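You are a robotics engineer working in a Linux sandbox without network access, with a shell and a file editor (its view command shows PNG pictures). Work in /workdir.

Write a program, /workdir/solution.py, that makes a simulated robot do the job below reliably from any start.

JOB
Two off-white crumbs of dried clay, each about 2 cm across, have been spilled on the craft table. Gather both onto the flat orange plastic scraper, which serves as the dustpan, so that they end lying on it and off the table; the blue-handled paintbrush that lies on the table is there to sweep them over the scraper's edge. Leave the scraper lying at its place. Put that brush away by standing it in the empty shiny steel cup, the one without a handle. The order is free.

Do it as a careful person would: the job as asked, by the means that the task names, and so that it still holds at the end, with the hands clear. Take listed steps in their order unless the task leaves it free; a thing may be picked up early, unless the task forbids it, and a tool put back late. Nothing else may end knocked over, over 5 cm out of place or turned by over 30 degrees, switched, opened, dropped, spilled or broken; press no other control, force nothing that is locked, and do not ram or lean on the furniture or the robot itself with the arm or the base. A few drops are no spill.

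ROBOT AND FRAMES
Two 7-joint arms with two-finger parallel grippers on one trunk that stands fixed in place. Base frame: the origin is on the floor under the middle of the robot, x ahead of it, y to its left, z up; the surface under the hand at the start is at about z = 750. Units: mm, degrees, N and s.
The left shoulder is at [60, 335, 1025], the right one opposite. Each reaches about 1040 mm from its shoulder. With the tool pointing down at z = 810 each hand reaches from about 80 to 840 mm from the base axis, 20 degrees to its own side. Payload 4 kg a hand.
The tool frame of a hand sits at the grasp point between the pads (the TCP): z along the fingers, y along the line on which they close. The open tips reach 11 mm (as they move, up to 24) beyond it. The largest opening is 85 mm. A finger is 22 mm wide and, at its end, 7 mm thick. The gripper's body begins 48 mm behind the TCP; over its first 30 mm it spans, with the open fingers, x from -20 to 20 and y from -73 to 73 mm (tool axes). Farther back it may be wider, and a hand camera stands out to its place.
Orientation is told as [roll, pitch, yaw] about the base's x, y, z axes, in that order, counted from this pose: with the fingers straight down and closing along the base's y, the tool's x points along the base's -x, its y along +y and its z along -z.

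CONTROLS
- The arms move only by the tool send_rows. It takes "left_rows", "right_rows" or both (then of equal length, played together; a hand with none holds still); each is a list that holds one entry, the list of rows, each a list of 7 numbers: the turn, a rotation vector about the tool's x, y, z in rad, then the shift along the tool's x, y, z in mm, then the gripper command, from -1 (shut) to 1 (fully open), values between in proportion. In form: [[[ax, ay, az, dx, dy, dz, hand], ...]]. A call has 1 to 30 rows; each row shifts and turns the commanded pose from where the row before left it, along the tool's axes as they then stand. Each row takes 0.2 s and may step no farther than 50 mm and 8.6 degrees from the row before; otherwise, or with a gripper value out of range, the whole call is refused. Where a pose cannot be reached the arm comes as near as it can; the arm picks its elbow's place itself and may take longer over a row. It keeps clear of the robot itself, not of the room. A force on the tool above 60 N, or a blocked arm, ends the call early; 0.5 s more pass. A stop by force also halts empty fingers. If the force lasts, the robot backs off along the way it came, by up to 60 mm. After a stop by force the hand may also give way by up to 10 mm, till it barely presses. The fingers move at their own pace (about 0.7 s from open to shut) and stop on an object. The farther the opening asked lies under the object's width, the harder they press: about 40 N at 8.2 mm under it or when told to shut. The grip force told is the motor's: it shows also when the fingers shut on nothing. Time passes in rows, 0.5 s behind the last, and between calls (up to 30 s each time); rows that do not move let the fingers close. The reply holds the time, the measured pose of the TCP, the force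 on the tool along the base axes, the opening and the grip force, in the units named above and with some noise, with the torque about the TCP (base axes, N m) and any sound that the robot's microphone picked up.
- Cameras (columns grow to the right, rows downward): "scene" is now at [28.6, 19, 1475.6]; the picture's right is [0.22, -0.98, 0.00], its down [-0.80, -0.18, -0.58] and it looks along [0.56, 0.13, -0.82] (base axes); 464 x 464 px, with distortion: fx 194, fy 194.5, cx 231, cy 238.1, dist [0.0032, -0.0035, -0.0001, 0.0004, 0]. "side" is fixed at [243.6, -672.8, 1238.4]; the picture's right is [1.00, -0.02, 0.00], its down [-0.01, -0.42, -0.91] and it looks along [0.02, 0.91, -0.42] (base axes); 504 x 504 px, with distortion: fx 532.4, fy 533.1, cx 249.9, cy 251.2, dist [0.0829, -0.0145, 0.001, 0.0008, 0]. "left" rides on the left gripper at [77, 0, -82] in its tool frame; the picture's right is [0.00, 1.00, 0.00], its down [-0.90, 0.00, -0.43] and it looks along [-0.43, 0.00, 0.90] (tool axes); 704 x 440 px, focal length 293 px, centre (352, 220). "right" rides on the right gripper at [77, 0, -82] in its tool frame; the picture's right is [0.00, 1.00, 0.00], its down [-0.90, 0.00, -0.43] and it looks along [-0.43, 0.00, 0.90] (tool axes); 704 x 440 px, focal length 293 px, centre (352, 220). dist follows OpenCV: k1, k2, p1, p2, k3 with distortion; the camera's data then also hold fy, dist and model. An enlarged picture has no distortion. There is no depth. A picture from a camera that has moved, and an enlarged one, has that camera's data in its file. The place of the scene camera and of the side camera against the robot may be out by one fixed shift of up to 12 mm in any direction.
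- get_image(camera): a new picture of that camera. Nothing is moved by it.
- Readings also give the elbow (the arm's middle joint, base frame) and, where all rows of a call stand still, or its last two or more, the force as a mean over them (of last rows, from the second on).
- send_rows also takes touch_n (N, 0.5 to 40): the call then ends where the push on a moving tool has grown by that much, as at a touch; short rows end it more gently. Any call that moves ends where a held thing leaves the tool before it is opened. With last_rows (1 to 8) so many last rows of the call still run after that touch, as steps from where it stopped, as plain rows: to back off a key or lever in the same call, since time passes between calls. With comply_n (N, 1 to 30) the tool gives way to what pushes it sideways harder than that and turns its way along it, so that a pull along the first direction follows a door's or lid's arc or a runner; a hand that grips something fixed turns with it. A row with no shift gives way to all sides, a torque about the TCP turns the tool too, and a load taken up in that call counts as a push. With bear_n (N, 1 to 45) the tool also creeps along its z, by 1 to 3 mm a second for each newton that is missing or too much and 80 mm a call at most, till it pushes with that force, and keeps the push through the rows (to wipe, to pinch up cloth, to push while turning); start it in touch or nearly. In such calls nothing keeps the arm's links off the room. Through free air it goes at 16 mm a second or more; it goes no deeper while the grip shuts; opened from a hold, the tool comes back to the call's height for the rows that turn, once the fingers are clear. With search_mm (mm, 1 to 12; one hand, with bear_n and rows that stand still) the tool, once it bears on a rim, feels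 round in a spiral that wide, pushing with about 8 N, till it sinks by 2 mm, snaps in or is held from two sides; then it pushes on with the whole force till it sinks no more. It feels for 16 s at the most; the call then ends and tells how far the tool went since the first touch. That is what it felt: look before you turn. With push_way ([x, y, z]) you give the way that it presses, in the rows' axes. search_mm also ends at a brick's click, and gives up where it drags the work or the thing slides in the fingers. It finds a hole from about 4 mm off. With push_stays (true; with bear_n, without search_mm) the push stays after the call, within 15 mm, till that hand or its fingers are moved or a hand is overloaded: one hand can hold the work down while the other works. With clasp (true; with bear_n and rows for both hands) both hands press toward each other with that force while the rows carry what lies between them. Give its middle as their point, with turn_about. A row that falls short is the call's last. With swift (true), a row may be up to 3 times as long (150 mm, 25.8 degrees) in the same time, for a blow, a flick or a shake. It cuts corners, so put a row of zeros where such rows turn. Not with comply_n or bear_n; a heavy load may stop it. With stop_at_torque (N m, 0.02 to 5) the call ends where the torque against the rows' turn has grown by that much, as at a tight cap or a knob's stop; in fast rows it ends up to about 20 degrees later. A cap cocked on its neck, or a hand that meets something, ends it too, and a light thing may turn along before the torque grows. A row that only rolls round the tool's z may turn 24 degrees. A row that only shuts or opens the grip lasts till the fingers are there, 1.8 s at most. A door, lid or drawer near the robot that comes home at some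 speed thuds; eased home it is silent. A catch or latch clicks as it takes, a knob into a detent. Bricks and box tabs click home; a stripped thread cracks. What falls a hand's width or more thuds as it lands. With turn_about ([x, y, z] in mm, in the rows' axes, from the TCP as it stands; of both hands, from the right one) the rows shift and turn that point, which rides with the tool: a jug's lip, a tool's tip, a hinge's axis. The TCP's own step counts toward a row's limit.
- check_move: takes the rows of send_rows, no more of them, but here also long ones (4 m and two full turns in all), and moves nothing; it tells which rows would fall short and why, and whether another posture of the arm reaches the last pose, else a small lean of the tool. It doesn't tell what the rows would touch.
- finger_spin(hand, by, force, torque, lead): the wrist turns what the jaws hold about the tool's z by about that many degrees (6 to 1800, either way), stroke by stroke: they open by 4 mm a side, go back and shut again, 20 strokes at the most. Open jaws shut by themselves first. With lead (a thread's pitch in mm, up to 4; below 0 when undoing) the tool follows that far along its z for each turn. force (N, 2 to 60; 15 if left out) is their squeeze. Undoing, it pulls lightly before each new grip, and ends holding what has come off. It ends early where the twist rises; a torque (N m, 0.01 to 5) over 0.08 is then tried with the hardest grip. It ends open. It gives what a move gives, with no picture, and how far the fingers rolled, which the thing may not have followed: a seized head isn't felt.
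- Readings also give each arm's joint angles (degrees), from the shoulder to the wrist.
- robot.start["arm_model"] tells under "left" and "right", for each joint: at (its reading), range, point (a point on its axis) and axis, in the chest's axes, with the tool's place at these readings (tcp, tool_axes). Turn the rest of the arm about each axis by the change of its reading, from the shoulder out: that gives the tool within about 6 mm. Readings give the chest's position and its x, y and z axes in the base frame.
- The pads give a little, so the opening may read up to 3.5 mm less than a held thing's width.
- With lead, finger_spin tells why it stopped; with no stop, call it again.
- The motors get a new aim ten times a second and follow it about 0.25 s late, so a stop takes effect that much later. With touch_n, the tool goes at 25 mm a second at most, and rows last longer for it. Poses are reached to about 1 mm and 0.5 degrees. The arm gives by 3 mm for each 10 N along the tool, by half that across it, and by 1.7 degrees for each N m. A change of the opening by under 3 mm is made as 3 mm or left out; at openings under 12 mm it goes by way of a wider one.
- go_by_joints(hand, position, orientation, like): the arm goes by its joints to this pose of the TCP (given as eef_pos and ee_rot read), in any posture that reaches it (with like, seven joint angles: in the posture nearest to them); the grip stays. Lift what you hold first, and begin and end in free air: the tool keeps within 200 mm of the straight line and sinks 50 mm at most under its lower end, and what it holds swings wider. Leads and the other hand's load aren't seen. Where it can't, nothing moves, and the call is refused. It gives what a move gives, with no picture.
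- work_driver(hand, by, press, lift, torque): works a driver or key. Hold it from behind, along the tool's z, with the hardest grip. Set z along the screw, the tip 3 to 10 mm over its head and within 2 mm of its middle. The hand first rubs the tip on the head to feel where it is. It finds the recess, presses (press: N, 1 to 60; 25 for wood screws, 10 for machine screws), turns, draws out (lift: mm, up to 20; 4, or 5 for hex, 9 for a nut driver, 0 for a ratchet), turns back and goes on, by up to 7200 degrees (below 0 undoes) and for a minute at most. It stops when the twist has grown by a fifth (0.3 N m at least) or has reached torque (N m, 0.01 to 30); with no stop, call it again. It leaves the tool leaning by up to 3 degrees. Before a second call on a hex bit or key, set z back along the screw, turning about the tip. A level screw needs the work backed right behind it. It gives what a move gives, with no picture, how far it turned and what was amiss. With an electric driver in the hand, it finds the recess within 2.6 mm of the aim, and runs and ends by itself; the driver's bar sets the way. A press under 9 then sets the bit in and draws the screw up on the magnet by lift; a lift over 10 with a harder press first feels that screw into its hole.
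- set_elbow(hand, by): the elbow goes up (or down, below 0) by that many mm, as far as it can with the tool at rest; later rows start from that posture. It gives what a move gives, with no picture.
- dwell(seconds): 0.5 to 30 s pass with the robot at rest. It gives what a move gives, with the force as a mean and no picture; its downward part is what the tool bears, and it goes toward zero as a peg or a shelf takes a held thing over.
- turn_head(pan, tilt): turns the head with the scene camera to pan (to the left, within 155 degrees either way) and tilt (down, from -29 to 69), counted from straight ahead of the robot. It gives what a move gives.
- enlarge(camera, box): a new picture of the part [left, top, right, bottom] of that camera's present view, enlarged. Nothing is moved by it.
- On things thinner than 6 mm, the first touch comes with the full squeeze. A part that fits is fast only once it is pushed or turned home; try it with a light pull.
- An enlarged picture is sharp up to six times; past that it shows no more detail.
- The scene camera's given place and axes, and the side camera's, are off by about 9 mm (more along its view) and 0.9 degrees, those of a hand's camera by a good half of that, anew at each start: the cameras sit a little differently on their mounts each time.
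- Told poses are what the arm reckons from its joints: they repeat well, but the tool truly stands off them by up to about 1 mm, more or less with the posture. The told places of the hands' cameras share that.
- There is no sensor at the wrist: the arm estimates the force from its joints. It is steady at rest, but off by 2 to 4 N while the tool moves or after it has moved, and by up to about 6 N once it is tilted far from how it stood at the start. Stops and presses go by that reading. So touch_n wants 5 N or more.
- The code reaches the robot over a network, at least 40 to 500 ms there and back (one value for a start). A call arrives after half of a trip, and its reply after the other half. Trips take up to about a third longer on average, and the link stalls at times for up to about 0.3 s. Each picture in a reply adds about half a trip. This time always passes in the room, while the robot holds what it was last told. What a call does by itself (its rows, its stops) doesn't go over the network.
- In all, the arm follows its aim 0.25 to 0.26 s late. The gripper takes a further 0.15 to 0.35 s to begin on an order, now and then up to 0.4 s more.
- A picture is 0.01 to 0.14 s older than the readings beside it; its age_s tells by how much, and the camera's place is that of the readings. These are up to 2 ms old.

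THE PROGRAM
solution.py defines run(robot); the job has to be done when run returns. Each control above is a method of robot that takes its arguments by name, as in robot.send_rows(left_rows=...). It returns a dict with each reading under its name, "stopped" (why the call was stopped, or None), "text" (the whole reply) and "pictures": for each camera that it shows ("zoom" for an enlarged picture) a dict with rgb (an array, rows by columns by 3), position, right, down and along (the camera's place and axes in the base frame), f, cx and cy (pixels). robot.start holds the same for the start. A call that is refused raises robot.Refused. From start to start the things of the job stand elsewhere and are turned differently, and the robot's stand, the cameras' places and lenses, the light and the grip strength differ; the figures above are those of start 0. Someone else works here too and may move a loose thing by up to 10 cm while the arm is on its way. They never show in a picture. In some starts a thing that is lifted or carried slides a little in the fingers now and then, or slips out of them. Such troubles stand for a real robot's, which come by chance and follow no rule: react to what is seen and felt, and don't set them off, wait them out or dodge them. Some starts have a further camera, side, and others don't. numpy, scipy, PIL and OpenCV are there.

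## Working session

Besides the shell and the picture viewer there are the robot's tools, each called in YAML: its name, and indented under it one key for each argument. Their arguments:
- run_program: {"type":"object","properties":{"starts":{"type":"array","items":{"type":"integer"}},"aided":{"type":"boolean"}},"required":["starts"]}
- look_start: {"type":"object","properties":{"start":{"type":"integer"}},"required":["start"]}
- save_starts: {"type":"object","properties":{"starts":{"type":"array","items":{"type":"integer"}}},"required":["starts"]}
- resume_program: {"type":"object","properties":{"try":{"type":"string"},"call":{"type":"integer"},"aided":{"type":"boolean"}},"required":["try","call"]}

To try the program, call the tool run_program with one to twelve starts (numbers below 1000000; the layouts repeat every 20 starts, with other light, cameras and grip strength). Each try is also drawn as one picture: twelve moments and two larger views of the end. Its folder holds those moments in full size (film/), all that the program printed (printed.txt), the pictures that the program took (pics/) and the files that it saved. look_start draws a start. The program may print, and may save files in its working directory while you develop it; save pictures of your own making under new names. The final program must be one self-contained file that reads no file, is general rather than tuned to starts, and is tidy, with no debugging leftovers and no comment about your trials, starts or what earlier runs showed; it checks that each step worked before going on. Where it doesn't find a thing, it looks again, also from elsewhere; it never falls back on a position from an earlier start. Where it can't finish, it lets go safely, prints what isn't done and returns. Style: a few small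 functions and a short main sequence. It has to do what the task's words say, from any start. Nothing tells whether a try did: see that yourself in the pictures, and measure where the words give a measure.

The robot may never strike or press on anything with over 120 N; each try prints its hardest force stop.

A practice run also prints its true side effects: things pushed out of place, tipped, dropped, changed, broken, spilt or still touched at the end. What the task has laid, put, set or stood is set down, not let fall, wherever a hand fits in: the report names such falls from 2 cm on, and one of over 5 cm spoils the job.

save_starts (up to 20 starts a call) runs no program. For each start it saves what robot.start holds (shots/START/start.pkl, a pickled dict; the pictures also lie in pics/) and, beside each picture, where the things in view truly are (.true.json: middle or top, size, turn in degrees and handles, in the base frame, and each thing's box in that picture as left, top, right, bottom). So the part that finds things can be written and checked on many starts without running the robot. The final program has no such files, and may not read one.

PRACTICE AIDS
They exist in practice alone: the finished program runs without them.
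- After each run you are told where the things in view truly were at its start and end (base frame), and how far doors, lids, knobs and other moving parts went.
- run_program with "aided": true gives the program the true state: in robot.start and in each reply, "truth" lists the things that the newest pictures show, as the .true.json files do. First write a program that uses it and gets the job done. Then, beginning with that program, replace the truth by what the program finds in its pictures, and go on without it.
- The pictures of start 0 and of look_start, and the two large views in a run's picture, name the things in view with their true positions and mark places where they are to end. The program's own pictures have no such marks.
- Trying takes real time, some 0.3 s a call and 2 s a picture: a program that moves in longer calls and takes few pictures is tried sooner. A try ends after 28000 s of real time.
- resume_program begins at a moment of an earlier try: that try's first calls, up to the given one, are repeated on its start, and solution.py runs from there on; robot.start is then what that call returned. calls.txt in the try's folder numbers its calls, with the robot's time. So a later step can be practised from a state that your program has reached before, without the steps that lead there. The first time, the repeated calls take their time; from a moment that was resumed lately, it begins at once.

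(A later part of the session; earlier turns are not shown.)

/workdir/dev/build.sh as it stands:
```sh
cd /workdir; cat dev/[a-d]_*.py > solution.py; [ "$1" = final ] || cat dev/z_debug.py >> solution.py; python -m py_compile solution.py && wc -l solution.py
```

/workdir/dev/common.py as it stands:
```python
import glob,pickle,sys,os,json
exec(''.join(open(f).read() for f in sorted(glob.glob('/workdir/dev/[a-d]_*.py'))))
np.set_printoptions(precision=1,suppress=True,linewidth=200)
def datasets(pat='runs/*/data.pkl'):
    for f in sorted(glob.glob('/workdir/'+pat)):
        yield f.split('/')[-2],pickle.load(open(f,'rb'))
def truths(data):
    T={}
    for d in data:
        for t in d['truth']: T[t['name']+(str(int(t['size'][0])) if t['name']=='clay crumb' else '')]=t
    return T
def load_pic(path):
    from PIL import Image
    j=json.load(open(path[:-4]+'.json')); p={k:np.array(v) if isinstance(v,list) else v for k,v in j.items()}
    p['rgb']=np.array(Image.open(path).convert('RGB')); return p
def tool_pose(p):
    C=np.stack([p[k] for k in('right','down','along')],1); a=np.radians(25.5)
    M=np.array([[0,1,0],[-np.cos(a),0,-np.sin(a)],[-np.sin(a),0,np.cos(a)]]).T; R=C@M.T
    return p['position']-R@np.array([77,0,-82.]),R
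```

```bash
        """Clear places between a crumb and the scraper's edge."""
        grid = plane(np.arange(self.table.front + 24, 700, 36.0), np.arange(-468.0, 469, 36.0), TABLE)
        grid, edge = grid.reshape(-1, 3), self.scraper.point
        beside = self.scraper.at(*combinations([-26.0, -44.0], [-48.0, 48.0]))
        grid = np.vstack([beside, grid[gap(grid, crumb) + gap(grid, edge) < gap(crumb, edge) + 190]])
        return grid[(self.table.room(grid) > 18) & (scraper_margin(self.scraper, grid) < -18)
                    & (grid[:, 0] > self.table.front + 18)]

    def plan_way(self, holder, crumb, entries, others):
        """The first stroke of the cheapest way to where one of the two arms' entries starts."""
        nodes = np.vstack([at_height(crumb, TABLE), *[e.stroke.crumb for e in entries], self.waypoints(crumb)])
        arms, count, lengths = [e.stroke.arm for e in entries], len(nodes), gap(nodes[:, None], nodes)
        tails, heads = np.nonzero((lengths < STROKE) & (lengths > 3) & (np.arange(count) > 0))
        base = 50 + lengths[tails, heads] + self.drag_cost(nodes[tails], nodes[heads])
        tails, heads, base = (values[np.isfinite(base)] for values in (tails, heads, base))
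        strokes = [self.best_strokes(arm, nodes[tails], nodes[heads], others) for arm in arms]
        graph = SWAP_COST * np.roll(np.eye(2 * count), count, axis=0)
        for layer, (costs, _, _) in enumerate(strokes):
            graph[layer * count + tails, layer * count + heads] = np.nan_to_num(base + costs, posinf=0)
        sources = [layer * count for layer, arm in enumerate(arms) if holder in (arm, None)]
        distances, before, _ = dijkstra(graph, indices=sources, return_predecessors=True, min_only=True)
        ends = [1, count + 2]
        totals = distances[ends] + [entry.cost for entry in entries]
        if not np.isfinite(totals.min()):
            raise Trouble("there is no clear way from a crumb to the scraper")
        node = ends[totals.argmin()]
        while before[node] % count:
            node = before[node]
        layer, head = divmod(node, count)
        index = np.flatnonzero((tails == 0) & (heads == head))[0]
        return Stroke(arms[layer], crumb, nodes[head], strokes[layer][1][index], strokes[layer][2][index])

    def lies_well(self, crumb, make_room):
        """Whether a crumb is safely on the scraper, and far enough in if another has to follow."""
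        if make_room and self.scraper.local(crumb)[0] < NECK - 6:
            return False
        return scraper_margin(self.scraper, crumb) > SAFE_MARGIN - make_room

    def plan_nudge(self, arms, holder, crumb, make_room, others):
        """The best short stroke that takes a crumb on the scraper to where it lies well."""
        depths, sides = combinations(np.arange(9.0, 62, 2), [-8.0, -4.0, 0.0, 4.0, 8.0])
        goals = self.scraper.at(depths, sides)
        starts = np.broadcast_to(at_height(crumb, TABLE), goals.shape)
        passed = starts + np.linspace(0.3, 1, 5)[:, None, None] * (goals - starts)
        base = 4 * np.abs(depths - NECK) + 150 * (depths < NECK) if make_room else 2 * gap(starts, goals)
        base += 3 * squeeze(scraper_margin(self.scraper, goals) - 6.5, 4.0)
        base += squeeze(scraper_margin(self.scraper, passed).min(axis=0) + 3, 11.0)
        base[gap(starts, goals) < 3] = np.inf
        options = []
        for arm in arms:
            costs, sides, rolls = self.best_strokes(arm, starts, goals, others)
            costs += base + SWAP_COST * (holder not in (arm, None))
            i = costs.argmin()
            options.append((costs[i], Stroke(arm, crumb, goals[i], sides[i], rolls[i])))
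        cost, stroke = min(options, key=lambda option: option[0])
        if not np.isfinite(cost):
            raise Trouble("the brush cannot get at a crumb on the scraper")
        return stroke

    def plan(self, arms, holder):
        """The next stroke or entry; None once both crumbs lie well on the scraper."""
        depths = self.scraper.local(np.array(self.crumbs))[0]
        aboard = (self.margins() > -1) & (depths > 3)
        for index in np.argsort(gap(np.array(self.crumbs), self.scraper.at(-22)) - 1000 * aboard):
            crumb, others = self.crumbs[index], [self.crumbs[1 - index]]
            if not aboard[index]:
                entries = [self.plan_entry(*pair, others) for pair in (arms, arms[::-1])]
                for pair in (arms[::-1], arms) if holder is arms[1] else (arms, arms[::-1]):
                    entry = self.plan_entry(*pair, others, crumb)
                    if entry.cost < min(e.cost for e in entries) + SWAP_COST / 2:
                        return entry
                return self.plan_way(holder, crumb, entries, others)
            if not self.lies_well(crumb, not aboard[1 - index]):
                return self.plan_nudge(arms, holder, crumb, not aboard[1 - index], others)
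        return None

    def pick_cost(self, arm, grip, tips, headings):
        """The cost of taking up, or laying down, a brush whose tip lies there."""
        position, axes = grip.lying(tips, headings)
        return (self.move_cost(arm, position, position, axes, HAND_BALLS + (0, 0, 0, 3), self.crumbs)
                + arm.strain(at_height(position, TABLE + 150), axes)
                + 500 * (scraper_margin(self.scraper, position) > -20))

    def plan_pick(self, arm):
        """Which hand takes the brush, and how: that one in the working grip, if it can."""
        tip, heading = self.brush.at(BRUSH_LENGTH), self.brush.heading
        if self.pick_cost(arm, GRIP, tip, heading) < 400:
            return arm, GRIP
        options = [(hand, Grip(reach, angle)) for hand in (arm, arm.partner)
                   for reach in (63.0, 87.0, 115.0, 140.0) for angle in (0.0, 20.0, -20.0)]
        costs = [self.pick_cost(hand, grip, tip, heading) + abs(grip.reach - 87) + 3 * abs(grip.angle)
                 for hand, grip in options]
        if not np.isfinite(min(costs)):
            raise Trouble("no hand can take the brush where it lies")
        return options[int(np.argmin(costs))]

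    def plan_rest(self, giver, grip, taker):
        """A clear place where one hand can lay the brush down and one can take it up anew."""
        xs, ys, headings = combinations(np.arange(self.table.front + 50, 650, 30.0),
                                        np.arange(-330.0, 331, 30.0), np.arange(0.0, 360, 30))
        middles = np.column_stack([xs, ys, np.full(len(xs), TABLE + BRUSH_RADIUS)])
        line = middles[:, None] + np.linspace(-0.5, 0.5, 12)[:, None] * BRUSH_LENGTH * way(headings)[:, None]
        room = np.min([self.clearance(line, line, BRUSH_RADIUS, self.crumbs),
                       -scraper_margin(self.scraper, line).max(axis=1),
                       line[..., 0].min(axis=1) - self.table.front - 15], axis=0)
        costs = (squeeze(room - 18, 40.0) / 10 + gap(middles, giver.position)
                 + 0.5 * np.abs(wrap(headings - bearing(giver.axes[:, 0])))
                 + self.pick_cost(giver, grip, line[:, -1], headings)
                 + 3 * self.pick_cost(taker, GRIP, line[:, -1], headings))
        best = costs.argmin()
        if not np.isfinite(costs[best]):
            raise Trouble("there is no clear place to lay the brush down")
        return Pose(line[best, 0], headings[best])

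    def plan_stand(self, arm):
        """The cost and the tool pose of standing the brush in the cup, leaning on its rim."""
        headings = np.arange(0.0, 360, 15)
        feet = at_height(self.cup, TABLE + 4) + 2.0 * way(headings)
        positions, axes = GRIP.pose(feet, BRUSH_LENGTH, headings, LEAN - 90)
        drawn = positions - 50 * axes[..., 2]
        costs = (self.move_cost(arm, positions, at_height(drawn, positions[:, 2]), axes, HAND_BALLS[1:], [])
                 + arm.strain(drawn + 110 * UP, axes) + arm.strain(positions + 110 * UP, axes)
                 + 2 * np.abs(arm.twist(positions, axes)))
        best = costs.argmin()
        return costs[best], positions[best], axes[best]


def read_scene(views, table, brush_lies):
    """The scene that a set of views from above shows."""
    cups = pooled([cup for view in views for cup in see_cups(view)], 14)
    scrapers = [found for view in views for found in see_scrapers(view) if found[0] > 0.72]
    brushes = [found for view in views for found in see_brushes(view)]
    if not cups or cups[0][0] < 0.7 or not scrapers or (brush_lies and not brushes):
        raise Trouble("the cup, the scraper or the brush is not to be seen")
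    cup, scraper, brush = cups[0][1], strongest(scrapers), strongest(brushes)
    scene = Scene(table or Table(views, cup, brush, scraper), cup, scraper, brush, [])
    crumbs = pooled([crumb for view in views
                     for crumb in see_crumbs(view, lambda grid: scene.open_table(view, grid), 1.4)], 9)
    if len(crumbs) < 2:
        raise Trouble("a crumb is not to be seen")
    scene.crumbs = [point for _, point in crumbs[:2]]
    return scene
EOF
python - <<'EOF'
p='/workdir/dev/b_see.py'; s=open(p).read()
s=s.replace('''def pooled(sightings''','''def strongest(sightings):
    return max(sightings, key=lambda sighting: sighting[0])[1] if sightings else None


def pooled(sightings''')
open(p,'w').write(s)
EOF
cat > dev/d_steps.py <<'EOF'


# ---------------------------------------------------------------- moving

class Arm:
    """One arm: keeps its commanded pose and turns paths of poses into rows."""

    def __init__(self, robot, name):
        self.robot, self.name = robot, name
        self.side = 1 if name == "left" else -1
        self.shoulder = np.array([60.0, 335.0 * self.side, 1025.0])
        self.reply = robot.start
        self.position, self.axes = self.measured()
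        self.command = 1.0
        self.partner = self.mount = None
        self.out_of_reach = []

    def reading(self, key):
        return np.array(self.reply[f"{self.name}_{key}"], float)

    def measured(self):
        rotation = Rotation.from_euler("xyz", self.reading("ee_rot"), degrees=True)
        return self.reading("eef_pos"), rotation.as_matrix() @ TOOL_DOWN

    def to_wrist(self, position, axes):
        return position - WRIST_BACK * axes[..., 2] - self.shoulder

    def body(self, position, axes, balls):
        """Balls that cover the hand and the arm, whose elbow stays up."""
        wrist = self.to_wrist(position, axes)[..., None, :]
        span = np.linalg.norm(wrist, axis=-1, keepdims=True)
        along = (UPPER_ARM ** 2 - FOREARM ** 2 + span ** 2) / (2 * span)
        upward = UP - wrist * wrist[..., 2:] / span ** 2
        upward *= np.sqrt(np.maximum(UPPER_ARM ** 2 - along ** 2, 0) / upward[..., 2:])
        elbow, parts = wrist * along / span + upward, np.arange(0, 1, 0.25)[:, None]
        links = self.shoulder + np.concatenate([parts * elbow, elbow + parts * (wrist - elbow)], axis=-2)
        centres = np.concatenate([placed(position, axes, balls), links], axis=-2)
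        return np.insert(centres, 3, np.append(balls[:, 3], [ARM_RADIUS] * 8), axis=-1)

    def twist(self, position, axes):
        """How far the camera's side is turned from pointing away from the shoulder."""
        return wrap(bearing(axes[..., 0]) - bearing(self.to_wrist(position, axes)))

    def strain(self, position, axes):
        """The cost of a pose near the end of the arm's reach or of its wrist's turn."""
        span = np.linalg.norm(self.to_wrist(position, axes), axis=-1)
        slack = np.min([715 - span, span - 262, 2 * (168 - np.abs(self.twist(position, axes)))], axis=0)
        for failed, failed_axes in self.out_of_reach:
            alike = (gap(position, failed) < 35) & ((axes * failed_axes).sum(axis=(-1, -2)) > 2.9)
            slack = np.where(alike, -1.0, slack)
        return squeeze(slack, 40.0) / 25

    def give_up(self, position, axes):
        self.out_of_reach.append((position, axes))
        raise OutOfReach(f"the {self.name} arm cannot get to a pose")

    def route(self, goal, axes, height):
        """Poses up to a height, across and down to a goal; the hand turns away from its wrist's stop."""
        start, end = (at_height(p, max(p[2], height)) for p in (self.position, goal))
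        joint = -self.side * self.reading("joint angles")[6]
        wanted = self.twist(end, axes) - joint - wrap(self.twist(self.position, self.axes) - joint)
        swing = wanted + wrap(bearing(axes[:, 0]) - bearing(self.axes[:, 0]) - wanted)
        tilt = Rotation.from_matrix(self.axes.T @ turn(UP, -swing) @ axes).as_rotvec()
        degrees = abs(swing) + np.degrees(np.linalg.norm(tilt))
        parts = np.linspace(0, 1, 2 + int(max(np.linalg.norm(end - start) / 44, degrees / 8)))
        down = np.linspace(end, goal, 2 + int((end - goal)[2] / 44))[1:]
        attitudes = turn(UP, parts * swing) @ self.axes @ Rotation.from_rotvec(np.outer(parts, tilt)).as_matrix()
        return [*zip(np.linspace(start, end, len(parts)), attitudes)], [(point, axes) for point in down]

    def rows(self, path, step, degrees=8.2):
        rows, position, axes = [], self.position, self.axes
        for goal, goal_axes in path:
            spin = Rotation.from_matrix(axes.T @ goal_axes).as_rotvec()
            count = int(np.ceil(max(np.linalg.norm(goal - position) / step,
                                    np.degrees(np.linalg.norm(spin)) / degrees, 1e-3)))
            for _ in range(count):
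                shift = axes.T @ (goal - position) / count
                rows.append([float(v) for v in (*spin / count, *shift, self.command)])
                axes = axes @ Rotation.from_rotvec(spin / count).as_matrix()
            position = goal
        return rows

    def send(self, rows, **options):
        self.reply = self.robot.send_rows(**{f"{self.name}_rows": [rows]}, **options)
        return self.reply["stopped"]

    def can_follow(self, path):
        stride = 1 + len(path) // 20
        rows = self.rows(path[:-1:stride] + path[-1:], 1000.0, 90.0)
        return "fall short" not in self.robot.check_move(**{f"{self.name}_rows": [rows]})["text"]

    def attempt(self, path, step=45.0, **options):
        """Runs along a path of poses; tells why it was stopped, if it was."""
        rows, stopped = self.rows(path, step), None
        while rows and not stopped:
            stopped, rows = self.send(rows[:30], **options), rows[30:]
        goal, goal_axes = path[-1]
        position, axes = self.measured()
        miss = Rotation.from_matrix(axes.T @ goal_axes)
        if stopped or np.linalg.norm(goal - position) > 5 or miss.magnitude() > 0.05:
            self.position, self.axes = position, axes
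            return stopped or "it fell short"
        self.position = 0.7 * goal + 0.3 * position
        self.axes = axes @ Rotation.from_rotvec(0.7 * miss.as_rotvec()).as_matrix()
        return None

    def follow(self, path, step=45.0):
        stopped = self.attempt(path, step)
        if stopped:
            raise Trouble(f"the {self.name} arm was stopped: {stopped}")

    def touch_down(self, position, axes):
        """Lowers the hand to a pose at which it should meet a surface; tells how high it met one."""
        self.follow([(position + 7 * UP, axes)], 12.0)
        self.attempt([(position - 4 * UP, axes)], 1.2, touch_n=6)
        return self.measured()[0][2] - position[2]

    def press_down(self, force):
        """Presses on what the fingertips touch, and keeps pressing until the hand is moved."""
        self.send([[0.0] * 6 + [self.command]] * 5, bear_n=force, push_stays=True,
                  push_way=[float(v) for v in -self.axes[2]])

    def lift(self, height):
        self.picture_free_reading()
        self.position, self.axes = self.measured()
        self.attempt([(self.position + height * UP, self.axes)], 15.0)

    def picture_free_reading(self):
        pass

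    def jaws(self, width):
        self.command = float(np.clip(width / 42.5 - 1, -1, 1))
        self.send([[0.0] * 6 + [self.command]])

    def picture(self):
        self.reply = {**self.reply, **self.robot.get_image(camera=self.name)}
        return self.reply["pictures"][self.name]

    def look(self):
        return View(self.picture(), self.mount)


# ---------------------------------------------------------------- the job

class Job:
    """The robot at its work, with what it knows of the scene and of the brush in its hand."""

    def __init__(self, robot):
        self.robot = robot
        self.arms = left, right = Arm(robot, "left"), Arm(robot, "right")
        left.partner, right.partner = right, left
        self.scene = None
        self.holder = self.grip = None
        self.mark = None    # where the handle starts, while the brush sits well in the working grip

    def balls(self, arm):
        return self.grip.balls if arm is self.holder else HAND_BALLS

    def is_clear(self, arm, across, down):
        """Whether a route keeps clear of the things on the table and of the other arm."""
        balls, other = self.balls(arm), arm.partner
        positions, axes = map(np.array, zip(*across, *down))
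        gaps = apart(arm.body(positions, axes, balls), other.body(other.position, other.axes, self.balls(other)))
        points = placed(positions, axes, balls)[:len(across)]
        return gaps.min() > min(gaps[0] - 5, 0) and (points[..., 2] - balls[:, 3]).min() > TABLE + 12 and (
            self.scene is None or self.scene.clearance(points[:-1], points[1:], balls[:, 3], self.scene.crumbs).min() > 0)

    def travel(self, arm, position, axes):
        """Takes a hand to a pose: straight there if that is near and clear, else from above."""
        for height in (0.0, 155.0, 215.0, 290.0)[int(gap(position, arm.position) > 170):]:
            across, down = arm.route(position, axes, TABLE + height)
            if self.is_clear(arm, across, down) and arm.can_follow(across + down):
                return arm.follow(across + down)
        arm.give_up(position, axes)

    def park(self, arm):
        position = np.array([330.0, 520.0 * arm.side, 1030.0])
        if np.linalg.norm(arm.position - position) > 20:
            self.travel(arm, position, attitude(0.0, 15.0))

    # ------------------------------------------------------------ looking

    def overview(self, x, spread):
        """Pictures of the table from above, three with each hand."""
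        views = []
        for arm in sorted(self.arms, key=lambda arm: arm.position[1] * arm.side):
            self.park(arm.partner)
            pictures = []
            for y in np.array([80.0, 240.0, 400.0]) + spread:
                self.travel(arm, np.array([x, y * arm.side, 1025.0]), attitude(0.0, 25.0))
                pictures.append(arm.picture())
            if arm.mount is None:
                arm.mount = camera_mount(pictures, *arm.measured())
            views += [View(picture, arm.mount) for picture in pictures]
        return views

    def survey(self):
        """Finds all the things afresh, looking again from other places while one is missing."""
        for x, spread in ((395.0, 0.0), (345.0, 70.0), (445.0, -60.0)):
            try:
                views = self.overview(x, spread)
                self.scene = read_scene(views, self.scene and self.scene.table, self.holder is None)
                return
            except Trouble as trouble:
                missing = trouble
        raise missing

    def look_down(self, arm, point, height):
        """A view from above in which a point stands beside the fingers."""
        headings, sides = combinations(np.arange(0.0, 360, 30), [45.0, -45.0])
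        axes = attitude(headings, 15.0)
        positions = at_height(point, TABLE + height) - 50 * way(headings) + sides[:, None] * way(headings + 90)
        best = np.argmin(arm.strain(positions, axes) + np.abs(wrap(headings - bearing(arm.axes[:, 0])))
                         + 3 * np.maximum(self.scene.table.front + 100 - positions[:, 0], 0))
        self.park(arm.partner)
        self.travel(arm, positions[best], axes[best])
        return arm.look()

    def notice(self, view, wanted):
        """Brings scraper and crumbs up to date with a close view, which has to show the wanted ones."""
        scene = self.scene
        if gap(view.point(view.centre, TABLE), scene.scraper.at(20)) < 120 and view.sees(scene.scraper.at(20), 40):
            shown, scraper = fit_scraper(view, scene.scraper)
            if shown > 0.55:
                scene.scraper = scraper
            elif gap(scene.crumbs[wanted[0]], scene.scraper.at(20)) < 55:
                raise Trouble("the scraper is not where it was")
        found = see_crumbs(view, lambda grid: scene.open_table(view, grid), 0.95)
        for index in (wanted[0], 1 - wanted[0]):
            known, other = scene.crumbs[index], scene.crumbs[1 - index]
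            fits = [(strength - gap(point, known) / 60, point) for strength, point in found
                    if gap(point, known) < (60 if index in wanted else 12) and gap(point, other) > 11]
            if fits:
                scene.crumbs[index] = strongest(fits)
            elif index in wanted:
                raise Trouble("a crumb is not where it was")

    def find_cup(self, arm):
        """Looks at the cup from close above."""
        seen = see_cups(self.look_down(arm, self.scene.cup, 190.0))
        cups = [cup for strength, cup in seen if strength > 0.15 and gap(cup, self.scene.cup) < 12]
        if not cups:
            raise Trouble("the cup is not where it was")
        self.scene.cup = cups[0]

    def make_ready(self, arm, *places):
        """Takes the other hand away, and looks at the cup before working beside it."""
        self.park(arm.partner)
        if gap(np.array(places), self.scene.cup).min() < 185:
            self.find_cup(arm)

    # ------------------------------------------------------------ the brush

    def still_seated(self, view, slack=1.8):
        """Whether the brush still sits between the fingers as it was taken."""
        if self.holder.reading("width") < 4:
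            raise Trouble("the brush is no longer in the hand")
        if self.mark and not abs(handle_start(view, *self.holder.measured()) - self.mark) < slack:
            self.mark = None
        return self.mark is not None

    def find_brush(self, arm, grip):
        """Hovers over the lying brush until it is seen right under the hand; gives the pose to take it."""
        for height in (110.0, 55.0, 55.0, 55.0):
            brush = self.scene.brush
            position, axes = grip.lying(brush.at(BRUSH_LENGTH), brush.heading)
            if not np.isfinite(self.scene.pick_cost(arm, grip, brush.at(BRUSH_LENGTH), brush.heading)):
                raise OutOfReach("the hand cannot take the brush where it lies now")
            self.travel(arm, position + height * UP, axes)
            found = strongest(see_brushes(arm.look()))
            if found is None:
                raise Trouble("the brush is not where it was")
            self.scene.brush = found
            if height < 100 and gap(found.point, brush.point) < 8 and abs(wrap(found.heading - brush.heading)) < 5:
                return grip.lying(found.at(BRUSH_LENGTH), found.heading)
        raise Trouble("the brush does not lie still")

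    def pick_up(self, arm, grip):
        self.make_ready(arm, self.scene.brush.at(BRUSH_LENGTH - grip.reach))
        arm.jaws(85)
        position, axes = self.find_brush(arm, grip)
        arm.jaws(26)
        if arm.touch_down(position - UP, axes) > 3.5:
            raise Trouble("a finger came down on something beside the brush")
        arm.follow([(at_height(position, arm.position[2] + 0.7), axes)])
        arm.jaws(0)
        if not 4 < arm.reading("width") < 13:
            arm.jaws(26)
            raise Trouble("the fingers missed the brush")
        self.holder, self.grip, self.mark = arm, grip, None
        arm.follow([(arm.position + HOVER * UP, axes)], 12.0)
        mark = handle_start(arm.look(), *arm.measured())
        if grip is GRIP and abs(mark - HEAD_LENGTH) < 4.5:
            self.mark = mark

    def lay_down(self, taker):
        """Lays the brush on a clear place from which the taker can have it."""
        arm = self.holder
        rest = self.scene.plan_rest(arm, self.grip, taker)
        position, axes = self.grip.lying(rest.at(BRUSH_LENGTH), rest.heading)
        self.make_ready(arm, position)
        self.travel(arm, position + 50 * UP, axes)
        arm.touch_down(position - UP, axes)
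        arm.follow([(arm.position + UP, axes)])
        arm.jaws(26)
        self.holder, self.mark, self.scene.brush = None, None, rest
        arm.follow([(arm.position + 40 * UP, axes)], 15.0)

    def has_brush(self, arm):
        """Whether that hand holds the brush well; if not, takes a step toward that."""
        if arm is self.holder and self.mark:
            return True
        if self.holder:
            self.lay_down(arm)
        self.pick_up(*self.scene.plan_pick(arm))
        return False

    # ------------------------------------------------------------ sweeping

    def line_up(self, stroke, *places):
        """Hovers behind the crumb and looks; gives the crumb's index if the stroke still fits."""
        scene, arm, scraper = self.scene, stroke.arm, self.scene.scraper
        index = int(np.argmin(gap(np.array(scene.crumbs), stroke.crumb)))
        first, last, axes = scene.stroke_poses(*stroke[1:])
        self.make_ready(arm, first, last, *places)
        self.travel(arm, first + HOVER * UP, axes)
        view = arm.look()
        seated = self.still_seated(view)
        self.notice(view, [index])
        moved = max(gap(scene.crumbs[index], stroke.crumb), gap(scene.scraper.point, scraper.point))
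        return index if seated and moved < 6 else None

    def push(self, arm, points, axes, rest):
        """Lowers the brush to the first point, sweeps through the others and lifts it off to rest."""
        back = points[-1] + 5 * way(bearing(points[0] - points[-1]))
        down, along, away = ([(point, axes) for point in part] for part in (
            [points[0] + HOVER * UP, points[0]], points[1:], [back, back + 20 * UP, rest]))
        if not arm.can_follow(down + along + away):
            arm.give_up(points[0], axes)
        arm.follow(down, 12.0)
        arm.follow(along, 12.5)
        arm.follow(away, 15.0)

    def look_after(self, arm, index, goal):
        self.scene.crumbs[index] = goal
        view = arm.look()
        self.still_seated(view)
        self.notice(view, [index])

    def sweep(self, stroke):
        """Pushes a crumb along the table, or along the scraper."""
        scene = self.scene
        by_scraper = scene.scraper.local(stroke.goal)
        index = self.line_up(stroke)
        if index is not None:
            goal = scene.scraper.at(*by_scraper)
            first, last, axes = scene.stroke_poses(scene.crumbs[index], goal, stroke.side, stroke.roll)
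            self.push(stroke.arm, [first, last], axes, last + HOVER * UP + 10 * way(bearing(first - last)))
            self.look_after(stroke.arm, index, goal)

    def roll_over_edge(self, stroke, index):
        scene, crumb = self.scene, self.scene.crumbs[index]
        goal, _ = scene.entry_goals(crumb, stroke.side)
        first, last, axes = scene.stroke_poses(crumb, goal, stroke.side, stroke.roll)
        forward = way(bearing(last - first))
        at_edge = first + forward * (LEAD + max(AT_EDGE - scene.scraper.local(crumb)[0], 0))
        points = [first + RISE[0][1] * UP] + [at_edge + on * forward + up * UP for on, up in RISE]
        self.push(stroke.arm, points, axes, first + HOVER * UP)
        self.look_after(stroke.arm, index, goal)

    def sweep_over_edge(self, entry):
        """Pins the scraper with the free hand while the brush takes a crumb over its edge."""
        scene, stroke, pinner = self.scene, entry.stroke, entry.pinner
        by_scraper = scene.scraper.local(entry.position)
        index = self.line_up(stroke, entry.position)
        if index is None:
            return
        waiting = stroke.arm.position, stroke.arm.axes
        pinner.jaws(0)
        try:
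            self.travel(pinner, entry.position + 25 * UP, entry.axes)
            self.notice(stroke.arm.look(), [index])
            position = at_height(scene.scraper.at(*by_scraper), entry.position[2])
            if scene.entry_goals(scene.crumbs[index], stroke.side)[1] and gap(position, entry.position) < 8:
                if abs(pinner.touch_down(position, entry.axes)) > 4:
                    raise Trouble("the finger did not come down on the scraper")
                pinner.press_down(18)
                self.roll_over_edge(stroke, index)
        finally:
            if np.linalg.norm(stroke.arm.position - waiting[0]) > 12:
                stroke.arm.attempt([(at_height(stroke.arm.position, waiting[0][2]), waiting[1]), waiting], 15.0)
            pinner.lift(25)
            self.park(pinner)

    def crumbs_are_aboard(self, arm):
        """Looks at the scraper from above; tells whether both crumbs lie well on it."""
        self.notice(self.look_down(arm, self.scene.scraper.at(25), 110.0), [0, 1])
        return self.scene.margins().min() > SAFE_MARGIN - 1

    def gather(self):
        """Does the next thing toward having both crumbs on the scraper; tells whether they are."""
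        action = self.scene.plan(self.arms, self.holder if self.mark else None)
        if action is None:
            return self.crumbs_are_aboard(self.holder or self.nearest(self.scene.scraper.point))
        if isinstance(action, Entry):
            if self.has_brush(action.stroke.arm):
                self.sweep_over_edge(action)
        elif self.has_brush(action.arm):
            self.sweep(action)
        return False

    def nearest(self, point):
        return min(self.arms, key=lambda arm: gap(arm.shoulder, point))

    # ------------------------------------------------------------ putting away

    def stand_brush(self, arm):
        """Stands the brush in the cup on its handle's end and lets go; tells whether it got so far."""
        cost, position, axes = self.scene.plan_stand(arm)
        if not np.isfinite(cost):
            raise Trouble("no hand can get at the cup")
        above = position + 112 * UP - 12 * way(bearing(axes[:, 2]))
        down = [(at_height(above, position[2] + 45), axes), (position + 12 * UP, axes)]
        away = [(position - 50 * axes[:, 2] + up * UP, axes) for up in (0, 140)]
        self.travel(arm, above, axes)
        if not arm.can_follow(down + [(position, axes)] + away):
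            arm.give_up(position, axes)
        if not self.still_seated(arm.look(), 3.0):
            return False
        arm.follow(down, 12.0)
        arm.attempt([(position, axes)], 2.0, touch_n=8)
        if arm.position[2] > position[2] + 8:
            raise Trouble("the brush did not go down to the cup's floor")
        arm.jaws(40)
        self.holder = self.mark = None
        arm.follow(away[:1], 10.0)
        arm.follow(away[1:])
        return True

    def put_away(self):
        """Does the next thing toward having the brush in the cup; tells whether it stands there."""
        arm = min(self.arms, key=lambda arm: self.scene.plan_stand(arm)[0] + 150 * (arm is not self.holder))
        if not self.has_brush(arm):
            return False
        self.find_cup(arm)
        if not self.stand_brush(arm):
            return False
        if not brush_in_cup(self.look_down(arm, self.scene.cup, 270.0), self.scene.cup):
            raise Trouble("the brush does not stand in the cup")
        return True

    # ------------------------------------------------------------ troubles

    def recover(self):
        """Lifts the hands clear, and finds out whether one still has the brush."""
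        for arm in self.arms:
            if arm.position[2] < TABLE + 250:
                arm.lift(min(130.0, TABLE + 270 - arm.position[2]))
        if self.holder and self.holder.reading("width") < 4:
            self.holder = self.mark = None

    def repeat(self, step, most):
        """Repeats a step until it tells that it is done, looking at everything afresh after a trouble."""
        troubles = 0
        for _ in range(most):
            try:
                if step():
                    return
            except OutOfReach:
                continue
            except (Trouble, self.robot.Refused) as trouble:
                troubles += 1
                if troubles > 6:
                    raise Trouble(trouble)
                self.recover()
                self.survey()
        raise Trouble("it took too many tries")

    def clear_hands(self):
        """Lays the brush down if a hand still has it, and takes both hands away."""
        self.recover()
        try:
            if self.holder:
                self.lay_down(self.holder)
        finally:
            for arm in sorted(self.arms, key=lambda arm: -arm.position[1] * arm.side):
                self.park(arm)


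def run(robot):
    job = Job(robot)
    left_to_do = ["sweeping the crumbs onto the scraper", "standing the brush in the cup"]
    try:
        job.survey()
        job.repeat(job.gather, 80)
        left_to_do.pop(0)
        job.repeat(job.put_away, 15)
        left_to_do.pop(0)
    except Trouble as trouble:
        print(f"Not done: {' and '.join(left_to_do)}, since {trouble}.")
    job.clear_hands()
EOF
python - <<'EOF'
p='/workdir/dev/d_steps.py'; s=open(p).read()
s=s.replace("        self.picture_free_reading()\n","").replace("    def picture_free_reading(self):\n        pass\n\n","")
open(p,'w').write(s)
EOF
cat > dev/z_debug.py <<'EOF'


# ======== development logging only
import pickle as _pickle
np.set_printoptions(precision=1, suppress=True, linewidth=200)
_LOG = open('log.txt', 'w'); _S = {'t': 0, 'truth': {}, 'n': 0, 'looks': [], 'job': None, 'ctx': [], 'elbow': 0}
def _log(*a):
    print('%3.0f #%d' % (_S['t'], _S['n']), *a, file=_LOG, flush=True)
class _Spy:
    def __init__(s, r): s.r = r; s.start = r.start; s.Refused = r.Refused
    def __getattr__(s, k):
        def f(**kw):
            o = getattr(s.r, k)(**kw); _S['n'] += 1
            _S['t'] = o.get('time_s', _S['t'])
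            for t in o.get('truth') or []:
                nm = t['name']
                if nm == 'clay crumb': nm += '%d' % t['size'][0]
                if nm in ('clay crumb20', 'clay crumb17', 'blue paintbrush', 'orange plastic scraper', 'steel tool cup'): _S['truth'][nm] = dict(t, n=_S['n'])
            if k == 'check_move' and 'fall short' in o['text']: _log('   CHK', o['text'][:170].replace('\n', ' ').replace('would fall short', '').replace('(1 is at the shoulder)', ''))
            if o.get('stopped') and ('touch_n' not in kw or 'left the' in o['stopped']): _log('   STOP', o['stopped'][:90])
            if 'heard' in o.get('text', ''): _log('   SOUND', [l for l in o['text'].split('\n') if 'heard' in l])
            return o
        return f
def _state(job):
    sc = job.scene; T = _S['truth']
    if sc is None: return ''
    out = ' '.join('(%.0f,%.0f)' % sc.scraper.local(c) for c in sc.crumbs) + (' m%.1f' % job.mark if job.mark else '')
    if 'orange plastic scraper' in T:
        s = T['orange plastic scraper']; P = Pose(np.array(s['centre']) - 48.5 * way(s['yaw']), s['yaw'])
        out += ' | T ' + ' '.join('(%.0f,%.0f%s)' % (*P.local(np.array(T[k]['centre'])), ' t%d' % T[k]['tilt'] if T[k]['tilt'] > 3 else '') for k in ('clay crumb20', 'clay crumb17') if k in T)
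        out += ' S%.0f,%.0f,%.0f' % (*s['centre'][:2], s['yaw'])
    return out
def _fmt(a):
    if isinstance(a, Arm): return a.name[0]
    if isinstance(a, Grip): return 'G%.0f/%.0f' % (a.reach, a.angle)
    if isinstance(a, Stroke): return '%s %d,%d>%d,%d s%d r%d' % (a.arm.name[0], *a.crumb[:2], *a.goal[:2], a.side, a.roll)
    if isinstance(a, Entry): return 'c%d %s' % (a.cost, _fmt(a.stroke))
    return str(a)
def _wrap(name):
    f = getattr(Job, name)
    def g(self, *a):
        _S['job'] = self; _S['ctx'].append(name)
        try: r = f(self, *a)
        except Trouble as e:
            _log(name, *map(_fmt, a), '!!', str(e)[:90]); raise
        finally: _S['ctx'].pop()
        if name in ('pick_up', 'lay_down', 'stand_brush'): _log(name, *map(_fmt, a), r if r is not None else '', 'm%.1f' % self.mark if self.mark else '')
        elif name not in ('find_cup', 'put_away', 'clear_hands'): _log(name, *map(_fmt, a), r if r is not None else '', _state(self))
        return r
    setattr(Job, name, g)
for _n in ('survey', 'pick_up', 'lay_down', 'sweep', 'find_cup', 'stand_brush', 'sweep_over_edge', 'crumbs_are_aboard', 'put_away', 'clear_hands'): _wrap(_n)
_td = Arm.touch_down
def _td2(self, p, a):
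    r = _td(self, p, a)
    if abs(r) > 2.2: _log('   touch', self.name, '%.1f' % r, self.reading('force'), str(self.reply['stopped'])[:20])
    return r
Arm.touch_down = _td2
_pic = Arm.picture
def _pic2(self):
    p = _pic(self); j = _S['job']; sc = j and j.scene
    e = self.body(*self.measured(), HAND_BALLS)[-4, :3] - self.reading('elbow'); _S['elbow'] = max(_S['elbow'], np.linalg.norm(e))
    _S['looks'].append(dict(hand=self.name, at=np.array(p['position']), along=np.array(p['along']), mount=self.mount, pose=self.measured(), n=_S['n'], ctx=list(_S['ctx']), elbow=e,
        truth={k: dict(v) for k, v in _S['truth'].items()}, held=bool(j and j.holder is self), mark=j and j.mark, joints=self.reading('joint angles'),
        crumbs=sc and [c.copy() for c in sc.crumbs], scraper=sc and (sc.scraper.point, sc.scraper.heading), cup=sc and sc.cup, front=sc and sc.table.front))
    return p
Arm.picture = _pic2
_run = run
def run(robot):
    try: _run(_Spy(robot))
    except Exception:
        import traceback; _log(traceback.format_exc()); raise
    finally: _pickle.dump(_S['looks'], open('looks.pkl', 'wb'))
    _log('end; elbow off %.0f' % _S['elbow'])
EOF
cat > dev/t15.py <<'EOF'
exec(open('dev/common.py').read())
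import time
for a in sys.argv[1:]: exec(a)
class FakeRobot: pass
for n,data in datasets('runs/012*/data.pkl'):
    r=FakeRobot(); r.start=pickle.load(open('shots/0/start.pkl','rb')); job=Job(r); V=[]
    for h in('left','right'):
        Sv=[d for d in data if d['hand']==h and d['tag']=='survey']
        m=camera_mount([d['pic'] for d in Sv],*Sv[-1]['pose']); V+=[View(d['pic'],m) for d in Sv]
    job.scene=sc=read_scene(V,None,True); out=[]; t0=time.time(); holder=None
    try:
      for k in range(20):
        a=sc.plan(job.arms,holder)
        if a is None: break
        s=a.stroke if isinstance(a,Entry) else a
        if holder is not s.arm: out.append('['+s.arm.name[0]+(' %s %.0f/%.0f'%(lambda h,g:(h.name[0],g.reach,g.angle))(*sc.plan_pick(s.arm)) if k==0 else '')+']'); holder=s.arm
        out.append(('E%d'%a.cost if isinstance(a,Entry) else '.')+('/%d'%s.roll if s.roll else ''))
        i=int(np.argmin([gap(c,s.crumb) for c in sc.crumbs])); sc.crumbs[i]=sc.scraper.at(15,1) if isinstance(a,Entry) else s.goal
        if isinstance(a,Entry): holder=None
    except Trouble as e: out.append(str(e)[:20])
    print(n[-2:],'%.2fs'%((time.time()-t0)/(k+1)),''.join(out),[int(min(9999,sc.plan_stand(a)[0])) for a in job.arms])
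EOF
sh dev/build.sh && python dev/t15.py
```

```text
1263 solution.py
46 0.29s [l l 115/0]..E48[l]....E58 [175, 17]
48 0.47s [r r 63/0].E54[l]..E185 [147, 12]
49 0.35s [l l 63/0]..E59[l]...E69 [145, 18]
50 0.29s [l r 87/0]..E58[l]../30...E68 [157, 21]
52 0.17s [l r 87/0]...E74/-18[r]../30....[l]E83/-18 [97, 0]
53 0.31s [r r 63/0].E54[l]....[r].E64 [130, 16]
55 0.12s [l l 63/0]./30./-30E95/-35[r]....[l]E104/-35 [104, 1]
56 0.11s there is no clear wa [121, 68]
58 0.31s [r r 63/0]..E46[l]../30[r].E56 [75, 17]
59 0.36s [r r 63/0]....E44[l].....[r].E53 [100, 17]
```

```bash
cd /workdir && sed -i 's/self.scene.plan(self.arms, self.holder if self.mark else None)/self.scene.plan(self.arms, self.holder)/' dev/d_steps.py && sed -i '/if isinstance(a,Entry): holder=None/d' dev/t15.py && sh dev/build.sh
```

```text
1263 solution.py
```

run_program:
  starts: [1,6,15,12]
  aided: true

```text
start 1: the program ran to its end; ended at 728 s after 343 calls; force stops 0; side effects: none; picture: runs/020_start1/film.png
truly, at the start (base frame, mm): blue paintbrush middle [482.0, -93.0, 754.0], turned 81.0 degrees; clay crumb middle [327.0, 33.0, 757.0], turned -106.0 degrees; orange plastic scraper middle [318.0, -196.0, 751.0], turned 87.0 degrees; clay crumb middle [376.0, -63.0, 756.0], turned 173.0 degrees; steel tool cup middle [509.0, 185.0, 795.0], turned 128.0 degrees; clay berry pot middle [663.0, -328.0, 775.0], turned 170.0 degrees; checked drying tray middle [660.0, -340.0, 754.0], turned 90.0 degrees; clay pebble pot middle [669.0, -384.0, 775.0], turned 130.0 degrees
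truly, at the end (base frame, mm): blue paintbrush middle [410.0, -331.0, 754.0], turned -120.0 degrees; clay crumb middle [327.0, 33.0, 757.0], turned -106.0 degrees; orange plastic scraper middle [318.0, -196.0, 751.0], turned 87.0 degrees; clay crumb middle [316.0, -267.0, 756.0], turned 166.0 degrees; steel tool cup middle [509.0, 185.0, 795.0], turned 128.0 degrees; pink needle tool middle [350.0, 549.0, 753.0], turned 90.0 degrees; clear clay press plate middle [568.0, 525.0, 767.0], turned 98.0 degrees; patterned mug middle [570.0, 364.0, 797.0], turned 150.0 degrees; unpainted puppy figurine middle [638.0, -550.0, 776.0], turned 100.0 degrees; grey work tile middle [600.0, -700.0, 753.0], turned 85.0 degrees; clay flower pot middle [675.0, -440.0, 775.0], turned 90.0 degrees; clay pebble pot middle [669.0, -384.0, 775.0], turned 130.0 degrees
Not done: sweeping the crumbs onto the scraper and standing the brush in the cup, since it took too many tries.

start 6: the program ran to its end; ended at 283 s after 263 calls; force stops 0; side effects: none; picture: runs/020_start6/film.png
truly, at the start (base frame, mm): blue paintbrush middle [366.0, 219.0, 754.0], turned 97.0 degrees; clay crumb middle [238.0, 39.0, 757.0], turned 176.0 degrees; orange plastic scraper middle [278.0, -201.0, 751.0], turned -18.0 degrees; clay crumb middle [268.0, 128.0, 756.0], turned 148.0 degrees; steel tool cup middle [475.0, 248.0, 795.0], turned 131.0 degrees; patterned mug middle [520.0, 414.0, 797.0], turned 150.0 degrees; peach clay ball middle [612.0, 261.0, 765.0]; yellow clay punch middle [622.0, 328.0, 763.0], turned 90.0 degrees; red clay punch middle [627.0, 316.0, 763.0], turned 90.0 degrees; small wire coil middle [614.0, 258.0, 755.0], turned 90.0 degrees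; small clear box middle [625.0, 322.0, 759.0], turned 125.0 degrees; long-nose pliers handle middle [674.0, 344.0, 755.0], turned to -0.0 degrees (shut 0.0, open 14.0); white clay disc middle [648.0, 183.0, 754.0]; long-nose pliers middle [658.0, 380.0, 755.0], turned 2.0 degrees; sealed white clay pack middle [631.0, 470.0, 757.0]; short pink modelling tool middle [694.0, 262.0, 754.0], turned 96.0 degrees
truly, at the end (base frame, mm): blue paintbrush middle [360.0, 182.0, 754.0], turned 90.0 degrees; clay crumb middle [238.0, 39.0, 757.0], turned 176.0 degrees; orange plastic scraper middle [278.0, -201.0, 751.0], turned -18.0 degrees; clay crumb middle [268.0, 128.0, 756.0], turned 148.0 degrees; steel tool cup middle [475.0, 248.0, 795.0], turned 131.0 degrees; pink needle tool middle [300.0, 599.0, 753.0], turned 90.0 degrees; patterned mug middle [520.0, 414.0, 797.0], turned 150.0 degrees; clear clay press plate middle [518.0, 575.0, 767.0], turned 98.0 degrees; unpainted puppy figurine middle [588.0, -500.0, 776.0], turned 100.0 degrees; grey work tile middle [550.0, -650.0, 753.0], turned 85.0 degrees; sealed white clay pack middle [631.0, 470.0, 757.0]; clay flower pot middle [625.0, -390.0, 775.0], turned 90.0 degrees; thick wire coil middle [642.0, 632.0, 755.0], turned 90.0 degrees; clay pebble pot middle [619.0, -334.0, 775.0], turned 130.0 degrees
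truly, parts that move: long-nose pliers handle turns from 0 (shut) to 14 (open) degrees: -0 at the start, -0 to -0 on the way, -0 at the end
Not done: sweeping the crumbs onto the scraper and standing the brush in the cup, since the brush is not where it was.

start 15: the program ran to its end; ended at 416 s after 294 calls; force stops 0; side effects: none; picture: runs/020_start15/film.png
truly, at the start (base frame, mm): blue paintbrush middle [567.0, 30.0, 754.0], turned 114.0 degrees; clay crumb middle [359.0, -43.0, 757.0], turned -152.0 degrees; orange plastic scraper middle [507.0, -402.0, 751.0], turned -70.0 degrees; clay crumb middle [328.0, -296.0, 756.0], turned 84.0 degrees; steel tool cup middle [570.0, 180.0, 795.0], turned 90.0 degrees; crumpled tissue middle [682.0, 126.0, 760.0]; black saucepan middle [805.0, -71.0, 817.0], turned -36.0 degrees; white clay disc middle [698.0, 183.0, 754.0]; white tile middle [738.0, -28.0, 755.0], turned 93.0 degrees; peach clay ball middle [662.0, 261.0, 765.0]; small wire coil middle [664.0, 258.0, 755.0], turned 90.0 degrees; spray button middle [849.0, 209.0, 849.0], slid to -0.0 (shut 0.0, open 4.0); spray head middle [849.0, 209.0, 798.0], turned 90.0 degrees
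truly, at the end (base frame, mm): blue paintbrush middle [414.0, 330.0, 754.0], turned 0.0 degrees; clay crumb middle [359.0, -43.0, 757.0], turned -152.0 degrees; orange plastic scraper middle [507.0, -402.0, 751.0], turned -70.0 degrees; clay crumb middle [485.0, -336.0, 756.0], turned 77.0 degrees; steel tool cup middle [570.0, 180.0, 795.0], turned 90.0 degrees; pink needle tool middle [350.0, 599.0, 753.0], turned 90.0 degrees; patterned mug middle [570.0, 414.0, 797.0], turned 150.0 degrees; clear clay press plate middle [568.0, 575.0, 767.0], turned 98.0 degrees; unpainted puppy figurine middle [638.0, -500.0, 776.0], turned 100.0 degrees; grey work tile middle [600.0, -650.0, 753.0], turned 85.0 degrees; sealed white clay pack middle [681.0, 470.0, 757.0]
truly, parts that move: spray button slides from 0 (shut) to 4 (open) mm: -0 at the start, -0 to -0 on the way, -0 at the end; long-nose pliers handle turns from 0 (shut) to 14 (open) degrees: -0 at the start, -0 to -0 on the way, -0 at the end
Not done: sweeping the crumbs onto the scraper and standing the brush in the cup, since there is no clear way from a crumb to the scraper.

start 12: the program ran to its end; ended at 733 s after 515 calls; force stops 0; side effects: none; picture: runs/020_start12/film.png
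truly, at the start (base frame, mm): blue paintbrush middle [506.0, -321.0, 754.0], turned -97.0 degrees; clay crumb middle [528.0, 182.0, 757.0], turned -56.0 degrees; orange plastic scraper middle [324.0, -356.0, 751.0], turned -122.0 degrees; clay crumb middle [311.0, -26.0, 756.0], turned -2.0 degrees; steel tool cup middle [607.0, 214.0, 795.0], turned 94.0 degrees; patterned mug middle [620.0, 414.0, 797.0], turned 150.0 degrees; peach clay ball middle [712.0, 261.0, 765.0]
truly, at the end (base frame, mm): blue paintbrush middle [402.0, -181.0, 754.0], turned -60.0 degrees; clay crumb middle [528.0, 182.0, 757.0], turned -56.0 degrees; orange plastic scraper middle [324.0, -357.0, 751.0], turned -122.0 degrees; clay crumb middle [363.0, -311.0, 756.0], turned 11.0 degrees; steel tool cup middle [607.0, 214.0, 795.0], turned 94.0 degrees; pink needle tool middle [400.0, 599.0, 753.0], turned 90.0 degrees; patterned mug middle [620.0, 414.0, 797.0], turned 150.0 degrees; clear clay press plate middle [618.0, 575.0, 767.0], turned 98.0 degrees; unpainted puppy figurine middle [688.0, -500.0, 776.0], turned 100.0 degrees; grey work tile middle [650.0, -650.0, 753.0], turned 85.0 degrees
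Not done: sweeping the crumbs onto the scraper and standing the brush in the cup, since it took too many tries.
```

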